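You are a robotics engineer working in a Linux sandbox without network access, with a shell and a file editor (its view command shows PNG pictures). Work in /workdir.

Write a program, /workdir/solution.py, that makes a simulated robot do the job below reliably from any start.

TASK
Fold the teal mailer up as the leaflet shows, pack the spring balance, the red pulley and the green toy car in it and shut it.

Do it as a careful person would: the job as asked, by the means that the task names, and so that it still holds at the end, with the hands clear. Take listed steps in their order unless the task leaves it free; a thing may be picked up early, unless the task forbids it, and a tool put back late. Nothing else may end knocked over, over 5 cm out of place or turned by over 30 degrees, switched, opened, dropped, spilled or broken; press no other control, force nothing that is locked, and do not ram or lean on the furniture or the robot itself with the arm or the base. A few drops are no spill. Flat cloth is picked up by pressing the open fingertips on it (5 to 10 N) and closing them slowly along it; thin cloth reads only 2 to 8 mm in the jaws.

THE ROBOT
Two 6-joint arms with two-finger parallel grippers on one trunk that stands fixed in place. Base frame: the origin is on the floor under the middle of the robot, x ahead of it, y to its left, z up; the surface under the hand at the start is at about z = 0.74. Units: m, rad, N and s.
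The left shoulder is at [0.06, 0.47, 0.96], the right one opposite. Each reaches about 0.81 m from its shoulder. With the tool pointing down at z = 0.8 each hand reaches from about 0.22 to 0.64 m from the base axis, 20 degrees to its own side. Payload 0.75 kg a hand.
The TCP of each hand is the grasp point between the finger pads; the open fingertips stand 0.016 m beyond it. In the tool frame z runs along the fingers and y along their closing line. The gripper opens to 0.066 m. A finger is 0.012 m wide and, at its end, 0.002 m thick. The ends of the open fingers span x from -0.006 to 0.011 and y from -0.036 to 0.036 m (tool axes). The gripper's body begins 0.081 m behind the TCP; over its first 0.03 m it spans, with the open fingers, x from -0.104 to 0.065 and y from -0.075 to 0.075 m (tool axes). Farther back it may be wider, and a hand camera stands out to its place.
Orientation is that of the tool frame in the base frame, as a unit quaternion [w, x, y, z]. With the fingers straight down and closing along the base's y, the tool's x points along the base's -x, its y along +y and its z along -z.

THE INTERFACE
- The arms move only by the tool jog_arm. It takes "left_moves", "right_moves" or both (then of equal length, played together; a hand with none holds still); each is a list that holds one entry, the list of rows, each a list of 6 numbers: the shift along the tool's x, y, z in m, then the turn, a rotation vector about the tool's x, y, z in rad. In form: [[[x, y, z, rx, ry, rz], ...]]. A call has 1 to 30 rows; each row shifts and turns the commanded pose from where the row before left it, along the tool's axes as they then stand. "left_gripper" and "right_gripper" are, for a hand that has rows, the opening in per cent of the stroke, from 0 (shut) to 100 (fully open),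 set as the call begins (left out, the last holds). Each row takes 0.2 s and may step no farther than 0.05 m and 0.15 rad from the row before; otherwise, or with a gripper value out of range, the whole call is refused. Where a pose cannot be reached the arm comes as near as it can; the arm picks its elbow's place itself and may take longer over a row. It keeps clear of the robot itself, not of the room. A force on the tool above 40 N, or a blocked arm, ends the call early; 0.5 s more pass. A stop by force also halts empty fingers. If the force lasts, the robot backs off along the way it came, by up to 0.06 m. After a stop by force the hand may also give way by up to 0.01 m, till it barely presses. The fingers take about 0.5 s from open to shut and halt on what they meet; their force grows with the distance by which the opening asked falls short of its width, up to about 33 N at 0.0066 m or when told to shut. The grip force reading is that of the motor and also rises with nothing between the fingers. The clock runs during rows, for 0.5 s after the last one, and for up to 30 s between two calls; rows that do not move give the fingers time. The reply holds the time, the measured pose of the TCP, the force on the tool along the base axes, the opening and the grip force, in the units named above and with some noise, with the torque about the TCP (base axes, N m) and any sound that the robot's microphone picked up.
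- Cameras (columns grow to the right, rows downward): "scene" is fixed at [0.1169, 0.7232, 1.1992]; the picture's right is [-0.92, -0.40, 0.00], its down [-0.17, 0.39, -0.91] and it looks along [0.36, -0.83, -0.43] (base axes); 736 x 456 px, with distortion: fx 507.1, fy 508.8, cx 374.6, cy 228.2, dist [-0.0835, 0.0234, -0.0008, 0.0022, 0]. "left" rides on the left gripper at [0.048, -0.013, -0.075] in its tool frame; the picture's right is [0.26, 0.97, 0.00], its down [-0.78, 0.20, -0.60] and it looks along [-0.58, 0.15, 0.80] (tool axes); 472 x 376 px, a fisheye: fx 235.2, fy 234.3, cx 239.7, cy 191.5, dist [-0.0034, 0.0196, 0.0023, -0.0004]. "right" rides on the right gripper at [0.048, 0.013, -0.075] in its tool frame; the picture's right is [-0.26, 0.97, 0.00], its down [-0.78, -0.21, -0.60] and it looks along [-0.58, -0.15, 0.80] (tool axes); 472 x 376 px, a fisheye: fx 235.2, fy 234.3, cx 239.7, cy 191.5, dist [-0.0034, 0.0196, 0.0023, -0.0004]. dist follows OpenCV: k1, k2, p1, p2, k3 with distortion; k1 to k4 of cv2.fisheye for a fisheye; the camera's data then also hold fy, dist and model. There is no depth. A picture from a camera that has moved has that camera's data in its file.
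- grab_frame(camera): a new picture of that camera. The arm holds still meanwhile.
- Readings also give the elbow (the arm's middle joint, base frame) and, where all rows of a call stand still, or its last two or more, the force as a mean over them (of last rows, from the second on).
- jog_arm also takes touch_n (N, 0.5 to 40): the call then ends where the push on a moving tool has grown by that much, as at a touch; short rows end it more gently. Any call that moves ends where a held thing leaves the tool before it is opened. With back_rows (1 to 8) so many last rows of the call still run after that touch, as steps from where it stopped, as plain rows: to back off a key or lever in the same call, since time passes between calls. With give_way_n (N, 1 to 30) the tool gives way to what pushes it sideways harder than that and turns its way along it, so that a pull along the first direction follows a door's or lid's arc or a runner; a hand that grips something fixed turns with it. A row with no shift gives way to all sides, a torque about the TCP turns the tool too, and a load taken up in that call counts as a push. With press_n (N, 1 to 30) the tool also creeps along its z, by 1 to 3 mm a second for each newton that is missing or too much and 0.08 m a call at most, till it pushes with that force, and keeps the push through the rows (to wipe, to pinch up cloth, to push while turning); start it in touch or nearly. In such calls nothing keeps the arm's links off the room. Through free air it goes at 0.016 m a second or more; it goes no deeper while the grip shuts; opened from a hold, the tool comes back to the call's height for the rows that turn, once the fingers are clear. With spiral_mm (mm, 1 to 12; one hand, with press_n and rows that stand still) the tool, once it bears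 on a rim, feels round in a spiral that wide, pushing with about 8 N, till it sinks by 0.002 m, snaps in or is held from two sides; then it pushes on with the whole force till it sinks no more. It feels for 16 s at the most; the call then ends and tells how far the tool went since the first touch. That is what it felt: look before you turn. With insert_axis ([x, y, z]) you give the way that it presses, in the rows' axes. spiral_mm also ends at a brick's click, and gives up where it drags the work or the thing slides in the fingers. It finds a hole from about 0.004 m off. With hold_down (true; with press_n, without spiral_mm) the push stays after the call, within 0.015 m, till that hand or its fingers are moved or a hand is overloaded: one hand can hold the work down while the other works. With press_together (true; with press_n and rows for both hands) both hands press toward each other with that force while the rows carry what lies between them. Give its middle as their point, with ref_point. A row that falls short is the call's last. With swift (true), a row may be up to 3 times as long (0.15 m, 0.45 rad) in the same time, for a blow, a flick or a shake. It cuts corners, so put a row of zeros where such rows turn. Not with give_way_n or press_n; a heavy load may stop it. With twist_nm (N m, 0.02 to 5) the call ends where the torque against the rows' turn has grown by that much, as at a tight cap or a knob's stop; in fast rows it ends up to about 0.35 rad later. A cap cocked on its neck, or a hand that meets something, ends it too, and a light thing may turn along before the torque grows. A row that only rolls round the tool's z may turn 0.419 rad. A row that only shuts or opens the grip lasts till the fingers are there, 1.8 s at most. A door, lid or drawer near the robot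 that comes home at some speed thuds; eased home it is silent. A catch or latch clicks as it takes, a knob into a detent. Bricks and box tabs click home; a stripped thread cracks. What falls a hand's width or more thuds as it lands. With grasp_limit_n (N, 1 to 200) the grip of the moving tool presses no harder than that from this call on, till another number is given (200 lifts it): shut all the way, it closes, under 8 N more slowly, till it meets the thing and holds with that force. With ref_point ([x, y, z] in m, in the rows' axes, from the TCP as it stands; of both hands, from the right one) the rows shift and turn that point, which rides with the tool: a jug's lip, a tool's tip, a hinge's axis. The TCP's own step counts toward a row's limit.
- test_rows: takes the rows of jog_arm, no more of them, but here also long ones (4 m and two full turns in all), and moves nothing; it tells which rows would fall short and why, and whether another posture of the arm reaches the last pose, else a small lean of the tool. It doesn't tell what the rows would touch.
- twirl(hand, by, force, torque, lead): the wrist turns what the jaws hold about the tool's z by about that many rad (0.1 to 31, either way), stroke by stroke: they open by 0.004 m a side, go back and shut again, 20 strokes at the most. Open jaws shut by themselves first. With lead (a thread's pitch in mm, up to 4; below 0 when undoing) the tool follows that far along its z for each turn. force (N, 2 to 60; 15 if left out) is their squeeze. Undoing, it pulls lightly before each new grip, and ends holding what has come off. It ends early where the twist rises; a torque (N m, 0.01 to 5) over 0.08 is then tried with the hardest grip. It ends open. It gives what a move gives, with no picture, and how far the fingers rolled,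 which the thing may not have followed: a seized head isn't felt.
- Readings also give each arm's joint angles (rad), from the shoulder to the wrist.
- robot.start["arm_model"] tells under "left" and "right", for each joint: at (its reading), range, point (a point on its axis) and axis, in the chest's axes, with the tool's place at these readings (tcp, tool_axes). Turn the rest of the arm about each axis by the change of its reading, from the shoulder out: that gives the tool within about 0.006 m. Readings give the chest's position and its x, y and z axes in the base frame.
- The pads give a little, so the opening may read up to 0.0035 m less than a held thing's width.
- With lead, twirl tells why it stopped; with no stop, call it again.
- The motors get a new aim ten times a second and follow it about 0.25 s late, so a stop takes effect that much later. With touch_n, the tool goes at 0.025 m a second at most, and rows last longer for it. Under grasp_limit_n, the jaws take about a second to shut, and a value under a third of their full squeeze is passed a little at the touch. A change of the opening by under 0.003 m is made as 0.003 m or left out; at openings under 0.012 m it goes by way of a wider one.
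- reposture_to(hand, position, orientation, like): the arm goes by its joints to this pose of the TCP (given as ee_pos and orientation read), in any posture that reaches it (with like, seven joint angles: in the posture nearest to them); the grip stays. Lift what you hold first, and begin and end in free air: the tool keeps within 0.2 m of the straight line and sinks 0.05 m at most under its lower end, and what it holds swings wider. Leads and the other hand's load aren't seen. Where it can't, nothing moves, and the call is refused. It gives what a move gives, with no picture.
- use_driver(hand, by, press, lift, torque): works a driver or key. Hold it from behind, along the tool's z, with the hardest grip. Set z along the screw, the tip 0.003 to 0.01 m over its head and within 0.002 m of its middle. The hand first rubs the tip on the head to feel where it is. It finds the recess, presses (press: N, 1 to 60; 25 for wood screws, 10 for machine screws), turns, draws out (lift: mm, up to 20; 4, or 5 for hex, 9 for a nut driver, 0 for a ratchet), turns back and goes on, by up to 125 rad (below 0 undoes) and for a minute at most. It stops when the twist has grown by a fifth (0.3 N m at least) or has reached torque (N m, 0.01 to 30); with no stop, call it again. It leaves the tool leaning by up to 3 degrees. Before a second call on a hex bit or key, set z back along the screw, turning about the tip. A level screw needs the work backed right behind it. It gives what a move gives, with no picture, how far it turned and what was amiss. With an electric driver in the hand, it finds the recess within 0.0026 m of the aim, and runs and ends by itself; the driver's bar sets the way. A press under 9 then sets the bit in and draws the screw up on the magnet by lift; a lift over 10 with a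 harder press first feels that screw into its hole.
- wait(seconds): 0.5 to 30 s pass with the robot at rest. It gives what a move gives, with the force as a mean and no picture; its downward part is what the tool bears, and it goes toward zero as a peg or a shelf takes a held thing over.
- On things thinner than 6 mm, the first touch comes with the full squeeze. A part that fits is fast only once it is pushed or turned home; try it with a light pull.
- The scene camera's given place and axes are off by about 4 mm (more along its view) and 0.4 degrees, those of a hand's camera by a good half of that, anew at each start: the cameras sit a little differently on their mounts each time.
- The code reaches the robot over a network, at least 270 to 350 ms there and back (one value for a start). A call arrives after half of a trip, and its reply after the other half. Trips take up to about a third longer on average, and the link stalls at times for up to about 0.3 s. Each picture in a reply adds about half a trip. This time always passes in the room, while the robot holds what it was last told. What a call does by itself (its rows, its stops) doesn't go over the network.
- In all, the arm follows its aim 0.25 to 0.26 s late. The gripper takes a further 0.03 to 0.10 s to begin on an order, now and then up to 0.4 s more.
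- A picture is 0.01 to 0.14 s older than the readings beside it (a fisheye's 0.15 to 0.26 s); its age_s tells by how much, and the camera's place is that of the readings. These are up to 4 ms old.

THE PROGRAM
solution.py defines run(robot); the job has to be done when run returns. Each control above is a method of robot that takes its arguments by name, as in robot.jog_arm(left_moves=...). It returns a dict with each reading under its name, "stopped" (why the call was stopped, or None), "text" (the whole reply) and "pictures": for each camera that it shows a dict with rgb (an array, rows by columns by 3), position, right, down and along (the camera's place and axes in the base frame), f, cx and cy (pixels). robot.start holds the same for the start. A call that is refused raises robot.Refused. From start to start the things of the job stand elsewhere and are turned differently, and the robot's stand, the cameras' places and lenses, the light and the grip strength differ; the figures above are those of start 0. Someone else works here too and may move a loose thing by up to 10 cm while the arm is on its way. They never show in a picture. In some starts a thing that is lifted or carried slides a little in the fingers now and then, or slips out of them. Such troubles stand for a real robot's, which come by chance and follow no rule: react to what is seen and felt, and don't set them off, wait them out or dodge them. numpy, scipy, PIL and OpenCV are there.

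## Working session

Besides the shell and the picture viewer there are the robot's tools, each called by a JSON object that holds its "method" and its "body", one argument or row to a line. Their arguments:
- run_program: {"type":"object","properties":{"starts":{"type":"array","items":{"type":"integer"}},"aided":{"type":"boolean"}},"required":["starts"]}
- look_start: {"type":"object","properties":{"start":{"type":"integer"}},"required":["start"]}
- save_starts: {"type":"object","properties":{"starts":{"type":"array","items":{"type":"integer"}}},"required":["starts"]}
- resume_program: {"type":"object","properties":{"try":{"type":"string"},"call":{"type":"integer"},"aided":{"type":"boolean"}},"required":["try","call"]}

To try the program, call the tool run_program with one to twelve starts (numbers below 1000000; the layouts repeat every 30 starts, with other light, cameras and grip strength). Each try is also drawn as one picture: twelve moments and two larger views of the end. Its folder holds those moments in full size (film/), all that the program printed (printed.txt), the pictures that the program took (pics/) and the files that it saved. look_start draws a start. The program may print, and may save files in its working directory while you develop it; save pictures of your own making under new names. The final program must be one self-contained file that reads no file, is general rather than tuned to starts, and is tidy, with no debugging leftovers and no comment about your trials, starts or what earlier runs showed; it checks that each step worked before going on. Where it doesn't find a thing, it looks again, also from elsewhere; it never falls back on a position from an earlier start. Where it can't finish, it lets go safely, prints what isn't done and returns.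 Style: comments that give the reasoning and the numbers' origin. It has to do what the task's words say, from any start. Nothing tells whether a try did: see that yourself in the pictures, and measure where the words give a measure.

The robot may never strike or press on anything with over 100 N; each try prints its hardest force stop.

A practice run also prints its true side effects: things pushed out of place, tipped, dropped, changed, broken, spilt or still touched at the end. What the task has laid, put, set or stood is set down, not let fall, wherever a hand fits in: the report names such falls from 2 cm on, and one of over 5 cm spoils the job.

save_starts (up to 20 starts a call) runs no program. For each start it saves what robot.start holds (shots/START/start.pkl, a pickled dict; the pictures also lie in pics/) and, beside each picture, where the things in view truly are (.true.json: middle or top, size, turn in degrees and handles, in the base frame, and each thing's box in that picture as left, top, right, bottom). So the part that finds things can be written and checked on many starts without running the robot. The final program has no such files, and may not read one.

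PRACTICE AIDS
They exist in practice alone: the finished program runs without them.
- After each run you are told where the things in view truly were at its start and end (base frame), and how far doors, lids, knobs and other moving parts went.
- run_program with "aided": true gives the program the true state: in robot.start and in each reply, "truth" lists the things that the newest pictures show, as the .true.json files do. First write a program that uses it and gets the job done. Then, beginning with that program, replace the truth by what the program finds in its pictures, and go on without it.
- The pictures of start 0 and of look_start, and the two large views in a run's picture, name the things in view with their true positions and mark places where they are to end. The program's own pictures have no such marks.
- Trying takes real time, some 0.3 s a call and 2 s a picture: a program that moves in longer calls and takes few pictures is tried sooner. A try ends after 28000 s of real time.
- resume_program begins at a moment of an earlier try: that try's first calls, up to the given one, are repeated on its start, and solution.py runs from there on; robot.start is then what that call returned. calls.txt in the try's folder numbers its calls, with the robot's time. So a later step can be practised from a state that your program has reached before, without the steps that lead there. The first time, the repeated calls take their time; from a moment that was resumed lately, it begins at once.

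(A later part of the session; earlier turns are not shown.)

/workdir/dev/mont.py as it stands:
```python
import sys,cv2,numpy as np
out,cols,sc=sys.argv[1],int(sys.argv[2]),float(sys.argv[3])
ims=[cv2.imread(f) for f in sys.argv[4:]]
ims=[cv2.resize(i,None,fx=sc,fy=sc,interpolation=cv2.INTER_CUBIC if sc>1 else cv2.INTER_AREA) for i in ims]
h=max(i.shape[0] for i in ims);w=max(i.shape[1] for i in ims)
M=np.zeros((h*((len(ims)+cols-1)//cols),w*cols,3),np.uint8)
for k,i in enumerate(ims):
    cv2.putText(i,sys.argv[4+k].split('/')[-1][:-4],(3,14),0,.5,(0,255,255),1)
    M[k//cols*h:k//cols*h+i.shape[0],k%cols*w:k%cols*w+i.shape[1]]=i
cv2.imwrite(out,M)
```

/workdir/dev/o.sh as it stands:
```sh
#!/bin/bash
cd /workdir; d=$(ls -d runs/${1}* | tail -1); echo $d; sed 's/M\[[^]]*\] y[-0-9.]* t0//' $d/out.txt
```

{"method": "resume_program", "body": {
  "try": "runs/026_start23",
  "call": 143,
  "aided": true
}}

```text
start 23: the program ran to its end; ended at 409 s after 35 calls; force stops 0; side effects: none; picture: runs/027_start23/film.png
truly, at the start (base frame, m): teal mailer middle [0.343, 0.072, 0.741], turned -95.0 degrees; spring balance middle [0.44, -0.339, 0.77], turned 4.0 degrees; teal mailer inside top [0.347, 0.071, 0.743], turned -95.0 degrees; red pulley middle [0.433, -0.269, 0.77], turned 4.0 degrees; green toy car middle [0.442, -0.409, 0.774], turned 4.0 degrees; green car rear left wheel middle [0.419, -0.4, 0.768], turned to 0.0 degrees (shut 0.0, open 360.0); goods board middle [0.437, -0.339, 0.754], turned 4.0 degrees; green car front left wheel middle [0.465, -0.397, 0.768], turned to 0.0 degrees (shut 0.0, open 360.0); teal mailer back wall middle [0.426, 0.064, 0.741], turned to -0.0 degrees (shut 90.0, open 0.0); teal mailer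 right outer wall middle [0.332, -0.046, 0.741], turned to -0.0 degrees (shut 90.0, open 0.0); teal mailer right back ear middle [0.415, -0.044, 0.741], turned to 0.0 degrees (shut 90.0, open 0.0); teal mailer front wall middle [0.26, 0.079, 0.741], turned to 0.0 degrees (shut 90.0, open 0.0); teal mailer right wall top middle [0.329, -0.079, 0.741], turned to 0.0 degrees (shut 90.0, open 0.0); teal mailer right front ear middle [0.251, -0.029, 0.741], turned to -0.0 degrees (shut 90.0, open 0.0); teal mailer right inner wall middle [0.326, -0.111, 0.741], turned to 0.0 degrees (shut 90.0, open 0.0); teal mailer lid middle [0.508, 0.056, 0.741], turned to -0.0 degrees (shut 90.0, open 0.0)
truly, at the end (base frame, m): teal mailer middle [0.342, 0.06, 0.741], turned -96.0 degrees; spring balance middle [0.44, -0.339, 0.77], turned 4.0 degrees; teal mailer inside top [0.346, 0.06, 0.743], turned -96.0 degrees; red pulley middle [0.433, -0.269, 0.77], turned 4.0 degrees; green toy car middle [0.442, -0.409, 0.774], turned 4.0 degrees; teal mailer left inner wall middle [0.353, 0.168, 0.815], turned to 67.3 degrees (shut 90.0, open 0.0); teal mailer left wall top middle [0.355, 0.186, 0.791], turned to 13.6 degrees (shut 90.0, open 0.0); teal mailer left front ear middle [0.313, 0.15, 0.775], turned to 86.4 degrees (shut 90.0, open 0.0); teal mailer left lid wing middle [0.432, 0.15, 0.85], turned to 0.1 degrees (shut 90.0, open 0.0); teal mailer left outer wall middle [0.353, 0.166, 0.765], turned to 51.6 degrees (shut 90.0, open 0.0); teal mailer left back ear middle [0.388, 0.142, 0.774], turned to 87.0 degrees (shut 90.0, open 0.0); teal mailer front wall middle [0.281, 0.066, 0.77], turned to 75.9 degrees (shut 90.0, open 0.0); teal mailer right front ear middle [0.27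, -0.042, 0.769], turned to -1.4 degrees (shut 90.0, open 0.0); teal mailer right lid wing middle [0.412, -0.046, 0.85], turned to 0.1 degrees (shut 90.0, open 0.0); teal mailer right outer wall middle [0.33, -0.057, 0.742], turned to 0.6 degrees (shut 90.0, open 0.0); teal mailer lid middle [0.422, 0.052, 0.85], turned to -0.0 degrees (shut 90.0, open 0.0)
truly, parts that move: green car rear left wheel turns from 0 (shut) to 360 (open) degrees: 0 at the start, 0 to 0 on the way, 0 at the end; green car front left wheel turns from 0 (shut) to 360 (open) degrees: 0 at the start, 0 to 0 on the way, 0 at the end; teal mailer back wall turns from 90 (shut) to 0 (open) degrees: -0 at the start, -0 to 76.4 on the way, 76.4 at the end; teal mailer right outer wall turns from 90 (shut) to 0 (open) degrees: -0 at the start, -0 to 0.6 on the way, 0.6 at the end; teal mailer right back ear turns from 90 (shut) to 0 (open) degrees: 0 at the start, -1.2 to 0 on the way, -1.2 at the end; teal mailer front wall turns from 90 (shut) to 0 (open) degrees: 0 at the start, 0 to 75.9 on the way, 75.9 at the end; teal mailer right wall top turns from 90 (shut) to 0 (open) degrees: 0 at the start, 0 to 0.2 on the way, 0.2 at the end; teal mailer right front ear turns from 90 (shut) to 0 (open) degrees: -0 at the start, -1.4 to -0 on the way, -1.4 at the end
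```

```bash
cd /workdir; dev/o.sh
```

```text
runs/027_start23
144 pic scene moved 0.0 0.0 0.0deg  back:74 bearL:98 fearL:95 front:74 innerL:92 topL:5
149 pinch l at[ -3.9 150.1  31.9] e[ 0.1 -1.5  1.4] F[-2  0  2] g1.9  back:74 bearL:98 fearL:95 front:74 innerL:90 topL:3
150 carry30 l at[ -3.6 141.1  62.1] e[ 0.4 -0.1 -1.1] F[ 1  0 -5] g1.9  back:74 bearL:98 fearL:95 front:74 innerL:66 outerL:27 topL:3
151 carry76 l at[-3.7 98.6 94.3] e[0.3 0.5 1.1] F[-5  7  3] g1.9  back:74 bearL:98 fearL:95 front:74 innerL:26 outerL:73 topL:2
153 dwelt l at[-3.3 98.3 94.8] e[0.7 0.2 1.6] F[ 1 -2  1] g1.9  back:74 bearL:98 fearL:95 front:74 innerL:26 outerL:73 topL:2
155 open l at[ -4.4 128.2  76.7] e[-0.4 -0.8  0.2] F[ 3 -3 -3] g50.1  back:74 bearL:98 fearL:95 front:74 innerL:54 outerL:41 topL:2
156 off l at[ -5.  128.3 133. ] e[-1.  -0.7  1.6] F[ 1 -1 -4] g50.1  back:74 bearL:98 fearL:95 front:74 innerL:54 outerL:41 topL:2
157 pic scene moved 0.0 0.0 0.0deg  back:74 bearL:98 fearL:95 front:74 innerL:54 outerL:41 topL:2
157 == state raised
158    ! left hand out of reach, approached as far as the arm can: row 5 (row 5: joint 6 at its end (1 is at the shoulder); short by 0.003 m and 0.017 rad)
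159 repress r at[-17.6 -11.    3.8] e[-1.3 -1.1  0.8] F[ 0  1 21] g0.0  back:74 bearL:98 fearL:95 front:74 innerL:54 outerL:41 topL:2
160    ! left hand out of reach, approached as far as the arm can: row 2 (row 2: joint 6 at its end (1 is at the shoulder); short by 0.02 m and 0.017 rad)
161 repress r at[-17.5 -11.1   3.9] e[-1.3 -1.2  0.9] F[ 1  2 22] g0.0  back:74 bearL:98 fearL:95 front:74 innerL:54 outerL:41 topL:2
162 ell l at[ -0.4 124.5  74.3] e[ 3.6 -3.1  2.5] F[-3  2  2] g47.0  back:74 bearL:98 fearL:95 front:74 innerL:85 outerL:45 topL:5
163 ell l at[-0.9 87.6 59.9] e[ 3.1 -2.9  3.1] F[-3  2  2] g47.4  back:74 bearL:98 fearL:95 front:74 innerL:101 outerL:66 topL:8
164 ell l at[ 0.7 65.9 55.6] e[ 4.7 -1.7  3.8] F[-3  3  2] g47.5  back:74 bearL:98 fearL:95 front:74 innerL:92 outerL:89 topL:6
165 == state level
166 roll l at[ 0.5 66.5 45.9] e[ 4.5 -1.9  4.2] F[-2  2  2] g44.2  back:74 bearL:98 fearL:95 front:74 innerL:106 outerL:89 topL:8
169 roll l at[-0.4 63.5 44.4] e[ 3.6 -8.3 10.9] F[-5  4 13] g39.4  back:75 bearL:106 fearL:101 front:74 innerL:116 outerL:93
170 roll l at[ 1.9 69.2 36.5] e[ 5.9 -8.7 10.1] F[-3  2 11] g28.2  back:75 bearL:90 fearL:89 front:74 innerL:126 outerL:90 topL:15
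171 roll l at[ 2.2 70.9 35.5] e[  6.2 -11.6  11.5] F[-1  0 10] g23.7  back:75 bearL:89 fearL:89 front:74 innerL:124 outerL:90 topL:24
172 home l at[ 2.1 71.7 34.5] e[  6.1 -13.3  12.5] F[ 2 -5 16] g22.1  back:75 bearL:89 fearL:89 front:75 innerL:122 outerL:90 topL:29
173 pic scene moved 1.2 -4.9 -0.5deg  back:76 bearL:89 fearL:89 front:75 innerL:122 outerL:90 topL:30
174 pic left home  back:76 bearL:89 fearL:89 front:75 innerL:122 outerL:90 topL:30
174 == state home
175    ! left hand out of reach, approached as far as the arm can: row 1 (row 1: the arm can't take that pose from this posture; short by 0.0 m and 0.052 rad)
176 away l at[-3.9 85.1 99.6] e[-3.7  8.6 -5.1] F[ 0  0 -3] g40.2  back:76 bearL:87 fearL:86 front:75 innerL:68 outerL:51 topL:13
177 pic scene moved -1.4 -4.0 -0.2deg  back:76 bearL:87 fearL:86 front:75 innerL:67 outerL:51 topL:13
178 pic left away  bearL:87 fearL:86 front:75 innerL:67 outerL:51 topL:13
```

```bash
cd /workdir; ls dev; cat dev/p.sh dev/o.sh; cat dev/ex.py
```

```text
a.py
acc.pkl
b.py
band.py
c.py
cal.pkl
chk.py
core.py
dbg.py
e1.py
e2.py
e3.py
env.py
ex.py
geo.py
lib0.py
m0.png
m1.png
m2.png
mk.py
mk.sh
model.py
mont.py
o.sh
p.sh
parts.txt
z.png
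#!/bin/bash
# p.sh N cols scale [pattern] : montage of the last N pictures of the last run
cd /workdir; d=$(ls -d runs/${RUN}* | tail -1); python3 dev/mont.py dev/z.png $2 $3 $(ls $d/pics/*$4*.png | tail -$1)
#!/bin/bash
cd /workdir; d=$(ls -d runs/${1}* | tail -1); echo $d; sed 's/M\[[^]]*\] y[-0-9.]* t0//' $d/out.txt
MIR=np.diag([1.,-1,1,1])
MID=A(.0025,0,TIP)
OTHER={'left':'right','right':'left'}
def cs(a): return np.cos(np.radians(a)),np.sin(np.radians(a))
def aim(az,el,x=(0,0,-1)): return toolR(-(Rz(az)@Ry(-el)@A(1,0,0)),x)
def Q(R,p,at=MID): return T_(R,A(*p)/1e3-R@A(*at))
def off(T,u=0,v=0,z=0): return T_(p=A(u,v,z)/1e3)@T
def own(h,T): return T if h=='left' else MIR@T@MIR
def steps(a,b,d): return np.linspace(a,b,int(abs(a-b)/d)+2)[1:]
def probe(g,h,Ts):
    cur=g.arm[h].cmd; rows=[]
    for b in Ts: d=inv(cur)@b; cur=b; rows.append([float(v) for v in(*d[:3,3],*logr(d[:3,:3]))])
    r=g.r.test_rows(**{h+'_moves':[rows]}); g.n+=1
    return r['text']
class Hand:
    """one hand, addressed in the mailer's frame and mirrored for the right one"""
    def __init__(s,g,h): s.g=g; s.h=h; s.a=g.arm[h]; s.s=-SIGN[h]; s.n='L' if h=='left' else 'R'
    def world(s,T): return s.g.M@own(s.h,T)
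    def local(s,T): return own(s.h,inv(s.g.M)@T)
    def goal(s): return s.local(s.a.goal)
    def point(s,at): s.a.at=A(*at)*[1,s.s,1]
    def pos(s): return app(inv(s.g.M)@s.a.true(),s.a.at)*[1e3,1e3*s.s,1e3]
    def force(s): return s.g.M[:3,:3].T@s.a.force*[1,s.s,1]
    def go(s,T=None,push=None,gap=None,tag='_',**kw):
        Ts=[s.a.goal] if T is None else [s.world(t) for t in(T if isinstance(T,list) else [T])]
        if gap is not None: kw[s.h+'_gripper']=float(np.clip(gap/.66,0,100))
        if push is not None: kw['push']={s.h:s.g.M[:3,:3]@(A(*push)*[1,s.s,1])}
        ok=s.g.move(**{s.h:Ts},tag=tag,**kw)
        if not ok and getattr(s.g,'held',None) and s.g.held[0]!=s.h:
            h,T,F=s.g.held; s.g.arm[h].push=np.zeros(3); s.g.move(**{h:T},push={h:(0,0,-F)},rows=2,tag='repress')
        return ok
    def travel(s,T,gap=None,**kw):
        a,b=ik(s.h,s.a.goal),ik(s.h,s.world(T)); s.a.push=np.zeros(3)
        return s.go([s.local(fk(s.h,a+(b-a)*t)) for t in steps(0,1,.1/(abs(b-a).max()+1e-6))],gap=gap,step=.045,turn=.14,free=True,**kw)
    def settle(s): s.g.settle(s.h)
    def by(s,u=0,v=0,z=0,**kw): return s.go(off(s.goal(),u,v,z),**kw)
    def hold(s,R,p,gap,F=15,high=70):
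        at=A(.0025-.0065*np.sign(R[2,0])*(abs(R[2,0])>.1),0,TIP); s.point(at)
        s.travel(Q(R,(*p,high),at),gap); s.go(Q(R,(*p,12),at),free=True); s.settle()
        s.go(Q(R,(*p,3),at),step=.004); s.go(push=(0,0,-F),rows=3,still=1,tag='hold'); s.g.held=(s.h,s.a.goal,F)
    def unhold(s,up=80):
        s.g.held=None; s.go(push=(0,0,0),rows=2); T=s.goal(); s.go(off(T,*(T[:3,2]*up/T[2,2])))
HOLD_R=aim(100,60,(0,0,1))
def hold_base(H): H.hold(HOLD_R,(-17,13),0,high=90)
def pad(v,z,u=0,tilt=15,x=-1,finger=1,gap=66,lean=0):
    """the tip of the outer (1) or inner (-1) finger at (u,v,z), the jaws closing along v"""
    return Q(aim(90,90-tilt,(x,0,0))@Ry(lean*x),A(u,v,z)-finger*gap/2*A(0,cs(tilt)[0],-cs(tilt)[1]))
def lift_edge(H,u,v0,r,top=36,tilt=15,F=8,anchor=(0,-150),x=-1):
    H.point(A(.0025,-.033*x,TIP)); d=unit(A(anchor[0]-u,anchor[1]-v0-r,0))*F
    pt=lambda rr,th=0,dz=0:pad(v0+rr*cs(th)[0],.6+dz+rr*cs(th)[1],u,tilt,x)
    H.travel(pt(r+6,0,70),66); H.go(pt(r+6,0,8),free=True); H.settle()
    H.go(pt(r+6,0,-1),step=.003,push=(0,0,-2),tag='touch')
    H.go(pt(r-2,0,-1),rows=3,still=1,push=d+(0,0,-2),tag='side'); e=np.clip(H.pos()[1]-v0-r,-6,0); v0+=e
    H.go(pt(r,0,6),rows=4,push=d,tag='up')
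    H.go([pt(r,t) for t in steps(np.degrees(6/r),top,np.degrees(3/r))],push=d*.7+(0,0,-1.5),tag='arc')
    H.go(pt(r+2,top),rows=2,push=(0,0,0)); H.go(pt(r+20,top*.6),tag='off')
    return pt
def ear_pose(w,th,el,r=36,d=10):
    """pinch on the left ear of wall w (+1 back) at wall angle th; the ear bends into the tool's plane"""
    z=aim(90,el)[:,2]; wall='back' if w>0 else 'front'; n='bearL' if w>0 else 'fearL'
    zw=frames({wall:th})[wall][:3,:3].T@z; a=np.degrees(np.arctan2(-zw[2],-zw[1]))
    F=frames({wall:th,n:a})[n]; y=F[:3,2]; R=np.array([np.cross(y,z),y,z]).T
    if (R[:,0]@F[:3,0]>0)!=(w>0): R=R*[-1,-1,1]
    return Q(R,app(F,A(w*(54+r),85+d,1.5)/1e3)*1e3)
def wall_path(w,a,b): return [ear_pose(w,t,np.interp(t,(0,50,130),(42,35,35))) for t in steps(a,b,4)]
def raise_wall(H,w):
    lift_edge(H,78*w,85,49); H.point(MID); T=ear_pose(w,0,42,33,28)
    H.by(z=70); H.travel(off(T,0,45,70),45); H.go(off(T,0,30,0),free=True); H.settle()
    H.go(T,step=.006,tag='scoop'); H.go(gap=10,still=2)
    H.go(ear_pose(w,0,42),step=.006,tag='deep'); H.go(gap=0,still=2,tag='pinch')
    if H.a.gap<.001: raise RuntimeError('no ear')
    for a,b,F in((0,40,2.5),(40,90,2.5),(90,143,2)): H.go(wall_path(w,a,b),push=(-F*w,0,0),tag='raise%d'%b)
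    H.g.call('wait',seconds=30); H.go(tag='dwelt')
    H.go(wall_path(w,143,90),push=(0,0,0)); H.go(gap=53,still=2); H.by(v=60,tag='out')
def ear_push(w,a,th=80,d=36,r=24,gap=7):
    wall='back' if w>0 else 'front'; n='bearL' if w>0 else 'fearL'
    p=app(frames({wall:th,n:a})[n],A(w*(54+r),85+d,1.5-gap)/1e3)*1e3
    az=np.interp(a,(0,90,170),(75,90,105) if w>0 else (92,85,70))
    return Q(aim(az,37)@Rz(-90) if w>0 else aim(az,40)@Rz(180),p)
def fold_ear(H,w,top=175,th=82,dwell=3):
    H.point(MID); E=lambda a:ear_push(w,a,th,r=np.interp(a,(60,130),(24,13)))
    H.travel(off(E(-30),0,50,40),0); H.go(E(-30),free=True); H.settle()
    for a,b in((-30,90),(90,140),(140,top)): H.go([E(t) for t in steps(a,b,9)],tag='ear%d'%b)
    if dwell: H.g.call('wait',seconds=dwell); H.go(tag='dwelt')
    H.go([E(t) for t in steps(top,75,10)]); H.by(0,60,50,tag='earback')


def top_arc(t,r=44): c,n=cs(t); return pad(151+r*c+3*n,4+r*n-3*c,-4,tilt=10,x=1,lean=7)
def crease_top(H):
    lift_edge(H,0,151,61,tilt=10,anchor=(0,0),x=1)
    edge=lambda t,out=0:pad(151+60*cs(t)[0]+out,max(60*cs(t)[1]-12,3),-4,tilt=10,x=1,lean=7)
    H.go(edge(14,14)); H.go(edge(14,-2),step=.006,push=(0,-2,0),tag='again')
    H.go([edge(t,-2) for t in steps(14,50,5)],tag='c50'); H.go([edge(t,-1) for t in steps(50,80,6)]+[top_arc(88,46)],push=(0,-1,0),tag='c88')
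    H.go([top_arc(t) for t in steps(88,130,8)],tag='c130'); H.go([top_arc(t) for t in steps(130,172,8)],push=(0,0,-2),tag='c172')
    H.g.call('wait',seconds=20); H.go(tag='dwelt')
    H.go([top_arc(t) for t in steps(172,85,12)],push=(0,0,0)); H.by(z=40,tag='sprung')
def on_inner(t1,phi,s,out=0,top=10):
    """point s along the inner wall; outer wall at t1, top creases phi in all"""
    e=lambda a:A(*cs(a)); return A(88.2,1.5)+59.1*e(t1)+6.8*e(t1+top)+s*e(t1+phi)+out*e(t1+phi-90)
def carry(t1,lean,s=28): return pad(*on_inner(t1,90+lean-t1,s),-4,tilt=-lean,x=1,finger=0,lean=7)
def raise_outer(H):
    H.point(MID); H.go(off(carry(0,5),z=50),gap=45,still=1); H.go(carry(0,5),free=True); H.settle(); H.go(gap=0,still=2,tag='pinch')
    for a,b in((0,30),(30,76)): H.go([carry(t,5+t/15) for t in steps(a,b,6)],tag='carry%d'%b)
    H.g.call('wait',seconds=10); H.go(tag='dwelt')
    H.go([carry(t,10) for t in steps(76,45,8)]); H.go(gap=50,still=2,tag='open'); H.by(z=55,tag='off')
def inner(v,z,gap,tilt): return pad(v,z,-4,tilt=tilt,x=1,finger=-1,gap=gap,lean=7)
def roll_side(H):
    H.point(MID); H.go(inner(160,125,48,20),gap=48); H.go(inner(150,84,48,20),free=True); H.settle()
    for ps in(((125,84),(105,80)),((85,73),(68,65)),((55,62),(45,60))): H.go([inner(*p,48,20) for p in ps],step=.008,tag='ell')
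    H.g.look('scene','_'); snapshot(H.g,'level')
    H.go(inner(47,47,44,14),gap=44,rows=3,tag='roll'); Hand(H.g,OTHER[H.h]).unhold()
    for v,z,gap,tilt in((54,36,36,8),(66,27,24,3),(75,24,15,0)): H.go(inner(v,z,gap,tilt),gap=gap,rows=3,tag='roll')
    H.go(inner(80,22,10,0),gap=4,rows=3,still=2,tag='home')
```

```bash
cd /workdir; cat dev/geo.py dev/model.py
```

```text
import json, pickle, time
import numpy as np, cv2
from scipy.spatial.transform import Rotation as Rot
from scipy.optimize import least_squares
def A(*a): return np.array(a, float)
def unit(v): v=np.asarray(v,float); return v/np.linalg.norm(v)
def rotv(v): return Rot.from_rotvec(v).as_matrix()
def logr(R): return Rot.from_matrix(R).as_rotvec()
def q2R(q): return Rot.from_quat([q[1],q[2],q[3],q[0]]).as_matrix()
def R2q(R): q=Rot.from_matrix(R).as_quat(); return [q[3],q[0],q[1],q[2]]
def Rx(a): return rotv([np.radians(a),0,0])
def Ry(a): return rotv([0,np.radians(a),0])
def Rz(a): return rotv([0,0,np.radians(a)])
def T_(R=np.eye(3),p=(0,0,0)):
    T=np.eye(4);T[:3,:3]=R;T[:3,3]=p;return T
def inv(T): return T_(T[:3,:3].T,-T[:3,:3].T@T[:3,3])
def app(T,p): return np.asarray(p)@T[:3,:3].T+T[:3,3]
def camT(c):
    R=np.array([c['right'],c['down'],c['along']],float).T
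    u,_,v=np.linalg.svd(R); return T_(u@v,c['position'])
def proj_c(c,P):
    P=np.atleast_2d(P); d=np.asarray(c['dist'],float)
    if c['model']=='fisheye':
        r=np.hypot(P[:,0],P[:,1])+1e-12; t=np.arctan2(r,P[:,2]); t2=t*t
        s=t*(1+t2*(d[0]+t2*(d[1]+t2*(d[2]+t2*d[3]))))/r
        x,y=P[:,0]*s,P[:,1]*s
    else:
        z=np.maximum(P[:,2],1e-3); a,b=P[:,0]/z,P[:,1]/z; r2=np.minimum(a*a+b*b,2.0)
        s=1+r2*(d[0]+r2*(d[1]+r2*d[4]))
        x=a*s+2*d[2]*a*b+d[3]*(r2+2*a*a); y=b*s+d[2]*(r2+2*b*b)+2*d[3]*a*b
    return np.stack([c['f']*x+c['cx'],c['fy']*y+c['cy']],1)
def proj(c,P,T=None): return proj_c(c,app(inv(camT(c) if T is None else T),P))
def rays_c(c,px):
    px=np.atleast_2d(np.asarray(px,float)); d=np.asarray(c['dist'],float)
    x=(px[:,0]-c['cx'])/c['f']; y=(px[:,1]-c['cy'])/c['fy']
    if c['model']=='fisheye':
        r=np.hypot(x,y)+1e-12; t=r.copy()
        for _ in range(8):
            t2=t*t; t=r/(1+t2*(d[0]+t2*(d[1]+t2*(d[2]+t2*d[3]))))
        return np.stack([np.sin(t)*x/r,np.sin(t)*y/r,np.cos(t)],1)
    a,b=x.copy(),y.copy()
    for _ in range(8):
        r2=a*a+b*b; s=1+r2*(d[0]+r2*(d[1]+r2*d[4]))
        a,b=(x-2*d[2]*a*b-d[3]*(r2+2*a*a))/s,(y-d[2]*(r2+2*b*b)-2*d[3]*a*b)/s
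    v=np.stack([a,b,np.ones_like(a)],1); return v/np.linalg.norm(v,axis=1,keepdims=True)
def onplane(c,px,z,T=None):
    T=camT(c) if T is None else T
    v=rays_c(c,px)@T[:3,:3].T; return T[:3,3]+v*((z-T[2,3])/v[:,2])[:,None]
SIGN={'left':-1.,'right':1.}
def shoulder(h): return A(.06,-.47*SIGN[h],.96)
L1,L1OFF,L2,L3=np.hypot(.3,.06),np.arctan2(.06,.3),.3,.1998
QLO=A(-3.054,-1.815,.035,-3.054,-1.833,-3.054);QHI=A(3.054,1.222,3.107,3.054,2.199,3.054)
TOOL0=np.array([[0,0,1],[0,1,0],[-1,0,0]],float)
def fk(h,q,allp=False):
    s=SIGN[h]; R=rotv([0,0,s*q[0]]); p=shoulder(h)
    e=p+R@rotv([0,q[1]+L1OFF,0])@A(0,0,L1)
    R=R@rotv([0,q[1]+q[2]-np.pi/2,0]); w=e+R[:,0]*L2
    R=R@rotv([s*q[3],0,0])@rotv([0,q[4],0])@rotv([s*q[5],0,0])@TOOL0
    T=T_(R,w+R[:,2]*L3)
    return (T,e,w) if allp else T
def ik(h,T,flip=False):
    s=SIGN[h]; w=T[:3,3]-T[:3,2]*L3-shoulder(h); d=np.linalg.norm(w)
    az=np.arctan2(w[1],w[0]); el=np.arctan2(w[2],np.hypot(w[0],w[1]))
    c=(L1*L1+d*d-L2*L2)/(2*L1*d)
    if abs(c)>1: return None
    up=el+np.arccos(c); q1=np.pi/2-up-L1OFF
    bend=np.pi-np.arccos((L1*L1+L2*L2-d*d)/(2*L1*L2)); q2=bend+L1OFF
    R=(rotv([0,0,az])@rotv([0,q1+q2-np.pi/2,0])).T@T[:3,:3]@TOOL0.T
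    q4=np.arccos(np.clip(R[0,0],-1,1)); q3=np.arctan2(R[1,0],-R[2,0]); q5=np.arctan2(R[0,1],R[0,2])
    if flip: q4=-q4; q3=(q3+2*np.pi)%(2*np.pi)-np.pi; q5=(q5+2*np.pi)%(2*np.pi)-np.pi
    return A(s*az,q1,q2,s*q3,q4,s*q5)
def toolR(z,xhint):
    z=unit(z); x=unit(np.asarray(xhint,float)-z*np.dot(xhint,z)); return np.array([x,np.cross(z,x),z]).T
DOWN=np.diag([-1.,1,-1])
TH=3.0
def mirror(poly,su,sv): return [(u*su,v*sv) for u,v in poly]
def make_panels():
    # name: parent, pivot (u,v), axis (u,v), outline; the outline's closing edge is the hinge
    P={'base':(None,(0,0),(1,0),[(-54,-88.2),(54,-88.2),(54,88.2),(-54,88.2)])}
    notch=[(-113+10*np.cos(a),10*np.sin(a)) for a in np.linspace(-np.pi/2,np.pi/2,5)]
    P['front']=('base',(-54,0),(0,1),[(-54,-85),(-113,-85)]+notch+[(-113,85),(-54,85)])
    P['back']=('base',(54,0),(0,-1),[(54,-85),(113,-85),(113,85),(54,85)])
    P['lid']=('back',(113,0),(0,-1),[(113,-76.7),(217.7,-76.7),(217.7,76.7),(113,76.7)])
    t=[(217.7,72.5),(254,72),(263,69),(269.5,62.5),(272,53)]
    P['tuck']=('lid',(217.7,0),(0,-1),mirror(t,1,-1)+t[::-1])
    for s,n in((1,'L'),(-1,'R')):
        ear=[(58,85),(58,130),(61,134),(94.5,134),(108.5,110),(110.5,85)]
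        P['fear'+n]=('front',(0,85*s),(s,0),mirror(ear,-1,s))
        P['bear'+n]=('back',(0,85*s),(s,0),mirror(ear,1,s))
        P['outer'+n]=('base',(0,88.2*s),(s,0),mirror([(-55,88.2),(-55,147.3),(55,147.3),(55,88.2)],1,s))
        P['top'+n]=('outer'+n,(0,147.3*s),(s,0),mirror([(-51.5,147.3),(-51.5,154.1),(51.5,154.1),(51.5,147.3)],1,s))
        P['inner'+n]=('top'+n,(0,154.1*s),(s,0),mirror([(-51.5,154.1),(-48.5,212),(48.5,212),(51.5,154.1)],1,s))
        P['wing'+n]=('lid',(0,76.7*s),(s,0),mirror([(115,76.7),(118,90),(128,104),(160,127),(194,127),(211,76.7)],1,s))
    return P
PANELS=make_panels()
def frames(ang):
    F={}
    for n,(par,piv,ax,_) in PANELS.items():
        if par is None: F[n]=np.eye(4); continue
        R=rotv(np.radians(ang.get(n,0.))*A(*ax,0)); p=A(*piv,TH/2)/1e3
        F[n]=F[par]@T_(R,p-R@p)
    return F
def inside(poly,q):
    a=np.asarray(poly,float); b=np.roll(a,-1,0)
    x,y=q[:,0,None],q[:,1,None]
    c=((a[:,1]>y)!=(b[:,1]>y))&(x<(b[:,0]-a[:,0])*(y-a[:,1])/(b[:,1]-a[:,1]+1e-12)+a[:,0])
    return c.sum(1)%2==1
def make_rim(step=3.):
    out={}
    for n,(_,_,_,poly) in PANELS.items():
        pts=[];nrm=[]
        for a,b in zip(np.array(poly,float),np.roll(np.array(poly,float),-1,0)):
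            l=np.linalg.norm(b-a); k=max(1,int(l/step)); q=a+(b-a)*((np.arange(k)+.5)/k)[:,None]
            e=A(b[1]-a[1],a[0]-b[0])/l
            if inside(poly,((a+b)/2+e*.2)[None])[0]: e=-e
            free=np.ones(k,bool)
            for m in PANELS:
                if m!=n: free&=~inside(PANELS[m][3],q+e*1.)
            pts.append(q[free]); nrm.append(np.tile(e,(free.sum(),1)))
        out[n]=(np.vstack(pts)/1e3,np.vstack(nrm))
    return out
RIM=make_rim()
def first_hit(F,o,d):
    best=np.full(len(d),np.inf); who=np.full(len(d),-1)
    for i,(n,(_,_,_,poly)) in enumerate(PANELS.items()):
        Ti=inv(F[n]); oo=app(Ti,o); dd=d@Ti[:3,:3].T
        t=(TH/2e3-oo[2])/(dd[:,2]+1e-12); q=(oo+dd*t[:,None])[:,:2]*1e3
        ok=(t>0)&(t<best)&inside(poly,q); best[ok]=t[ok]; who[ok]=i
    return best,who
def tealness(rgb):
    f=cv2.GaussianBlur(rgb.astype(np.float32),(0,0),.6)
    return ((f[...,1]+f[...,2])/2-f[...,0])/(f.sum(2)/3+15)
def sample(im,p): return cv2.remap(im,p[...,0].astype(np.float32),p[...,1].astype(np.float32),cv2.INTER_LINEAR,borderMode=cv2.BORDER_CONSTANT,borderValue=float('nan'))
def outline(c,C,ang):
    """C: camera in the mailer frame. Visible rim points against non-mailer background."""
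    F=frames(ang); o=C[:3,3]; N=[];Q=[];P=[];E=[]
    for n,(q,e) in RIM.items():
        if not len(q): continue
        z=TH/1e3 if app(inv(F[n]),o)[2]>TH/2e3 else 0.
        q3=np.c_[q,np.full(len(q),z)]; N+=[n]*len(q); Q.append(q3); P.append(app(F[n],q3)); E.append(np.c_[e,np.zeros(len(e))]@F[n][:3,:3].T)
    N=np.array(N);Q=np.vstack(Q);P=np.vstack(P);E=np.vstack(E)
    Tn=np.vstack([np.cross(np.c_[RIM[n][1],np.zeros(len(RIM[n][1]))],[0,0,1])@F[n][:3,:3].T for n in RIM if len(RIM[n][0])])
    p=proj(c,P,C); t=proj(c,P+Tn*1e-3,C)-p; nn=np.c_[t[:,1],-t[:,0]]; nn/=np.linalg.norm(nn,axis=1,keepdims=True)+1e-9
    nn*=np.sign(((proj(c,P+E*1e-3,C)-p)*nn).sum(1))[:,None]
    H,W=c['rgb'].shape[:2]; ok=(p[:,0]>3)&(p[:,0]<W-4)&(p[:,1]>3)&(p[:,1]<H-4)&(app(inv(C),P)[:,2]>.01)
    N,Q,P,p,nn=N[ok],Q[ok],P[ok],p[ok],nn[ok]
    d=P-o; r=np.linalg.norm(d,axis=1); t,_=first_hit(F,o,d/r[:,None]); seen=t>r-.008
    _,w=first_hit(F,o,rays_c(c,p+nn*5)@C[:3,:3].T)
    return N,Q,P,p,nn,seen,w<0
def find_edges(teal,bright,p,nn,reach):
    s=np.arange(-reach-3,reach+3.01,.5); pts=p[:,None]+nn[:,None]*s[None,:,None]
    v=sample(teal,pts); g=v[:,:-6]-v[:,6:]; sc=s[3:-3]
    g=np.nan_to_num(g); k=np.argmax(g*(1-.3*(sc/reach)**2),1); i=np.arange(len(k)); k=np.clip(k,1,len(sc)-2)
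    a,b,cc=g[i,k-1],g[i,k],g[i,k+1]; off=sc[k]+.25*np.clip((a-cc)/(a-2*b+cc-1e-9),-1,1)
    br=sample(bright,pts); outv=br[i,np.minimum(k+9,len(s)-1)]; inv_=br[i,np.maximum(k-3,0)]
    return off,(b>.12)&(outv>inv_*.9)
def fit_cam(c,C,ang={},reaches=(25,12,6,3,3)):
    teal=tealness(c['rgb']); bright=c['rgb'].astype(np.float32).mean(2)
    for reach in reaches:
        N,Q,P,p,nn,seen,bg=outline(c,C,ang); k=seen&bg; N,Q,P,p,nn=N[k],Q[k],P[k],p[k],nn[k]
        off,ok=find_edges(teal,bright,p,nn,reach); N,Q,P,tg,nn=N[ok],Q[ok],P[ok],(p+nn*off[:,None])[ok],nn[ok]
        f=lambda x:((proj(c,P,C@T_(rotv(x[:3]),x[3:]))-tg)*nn).sum(1)
        r=least_squares(f,np.zeros(6),loss='cauchy',f_scale=reach/5,x_scale=[1,1,1,.2,.2,.2]); C=C@T_(rotv(r.x[:3]),r.x[3:])
    return C,r.fun,N,Q,tg
def draw(c,C,ang={},sc=2,tg=None):
    im=cv2.resize(c['rgb'][...,::-1].copy(),None,fx=sc,fy=sc,interpolation=cv2.INTER_CUBIC)
    N,Q,P,p,nn,seen,bg=outline(c,C,ang)
    for q,b in zip(p[seen],bg[seen]): cv2.circle(im,tuple(int(v) for v in((q+.5)*sc-.5)*16),12,(0,0,255) if b else(255,0,255),-1,cv2.LINE_AA,4)
    return im
```

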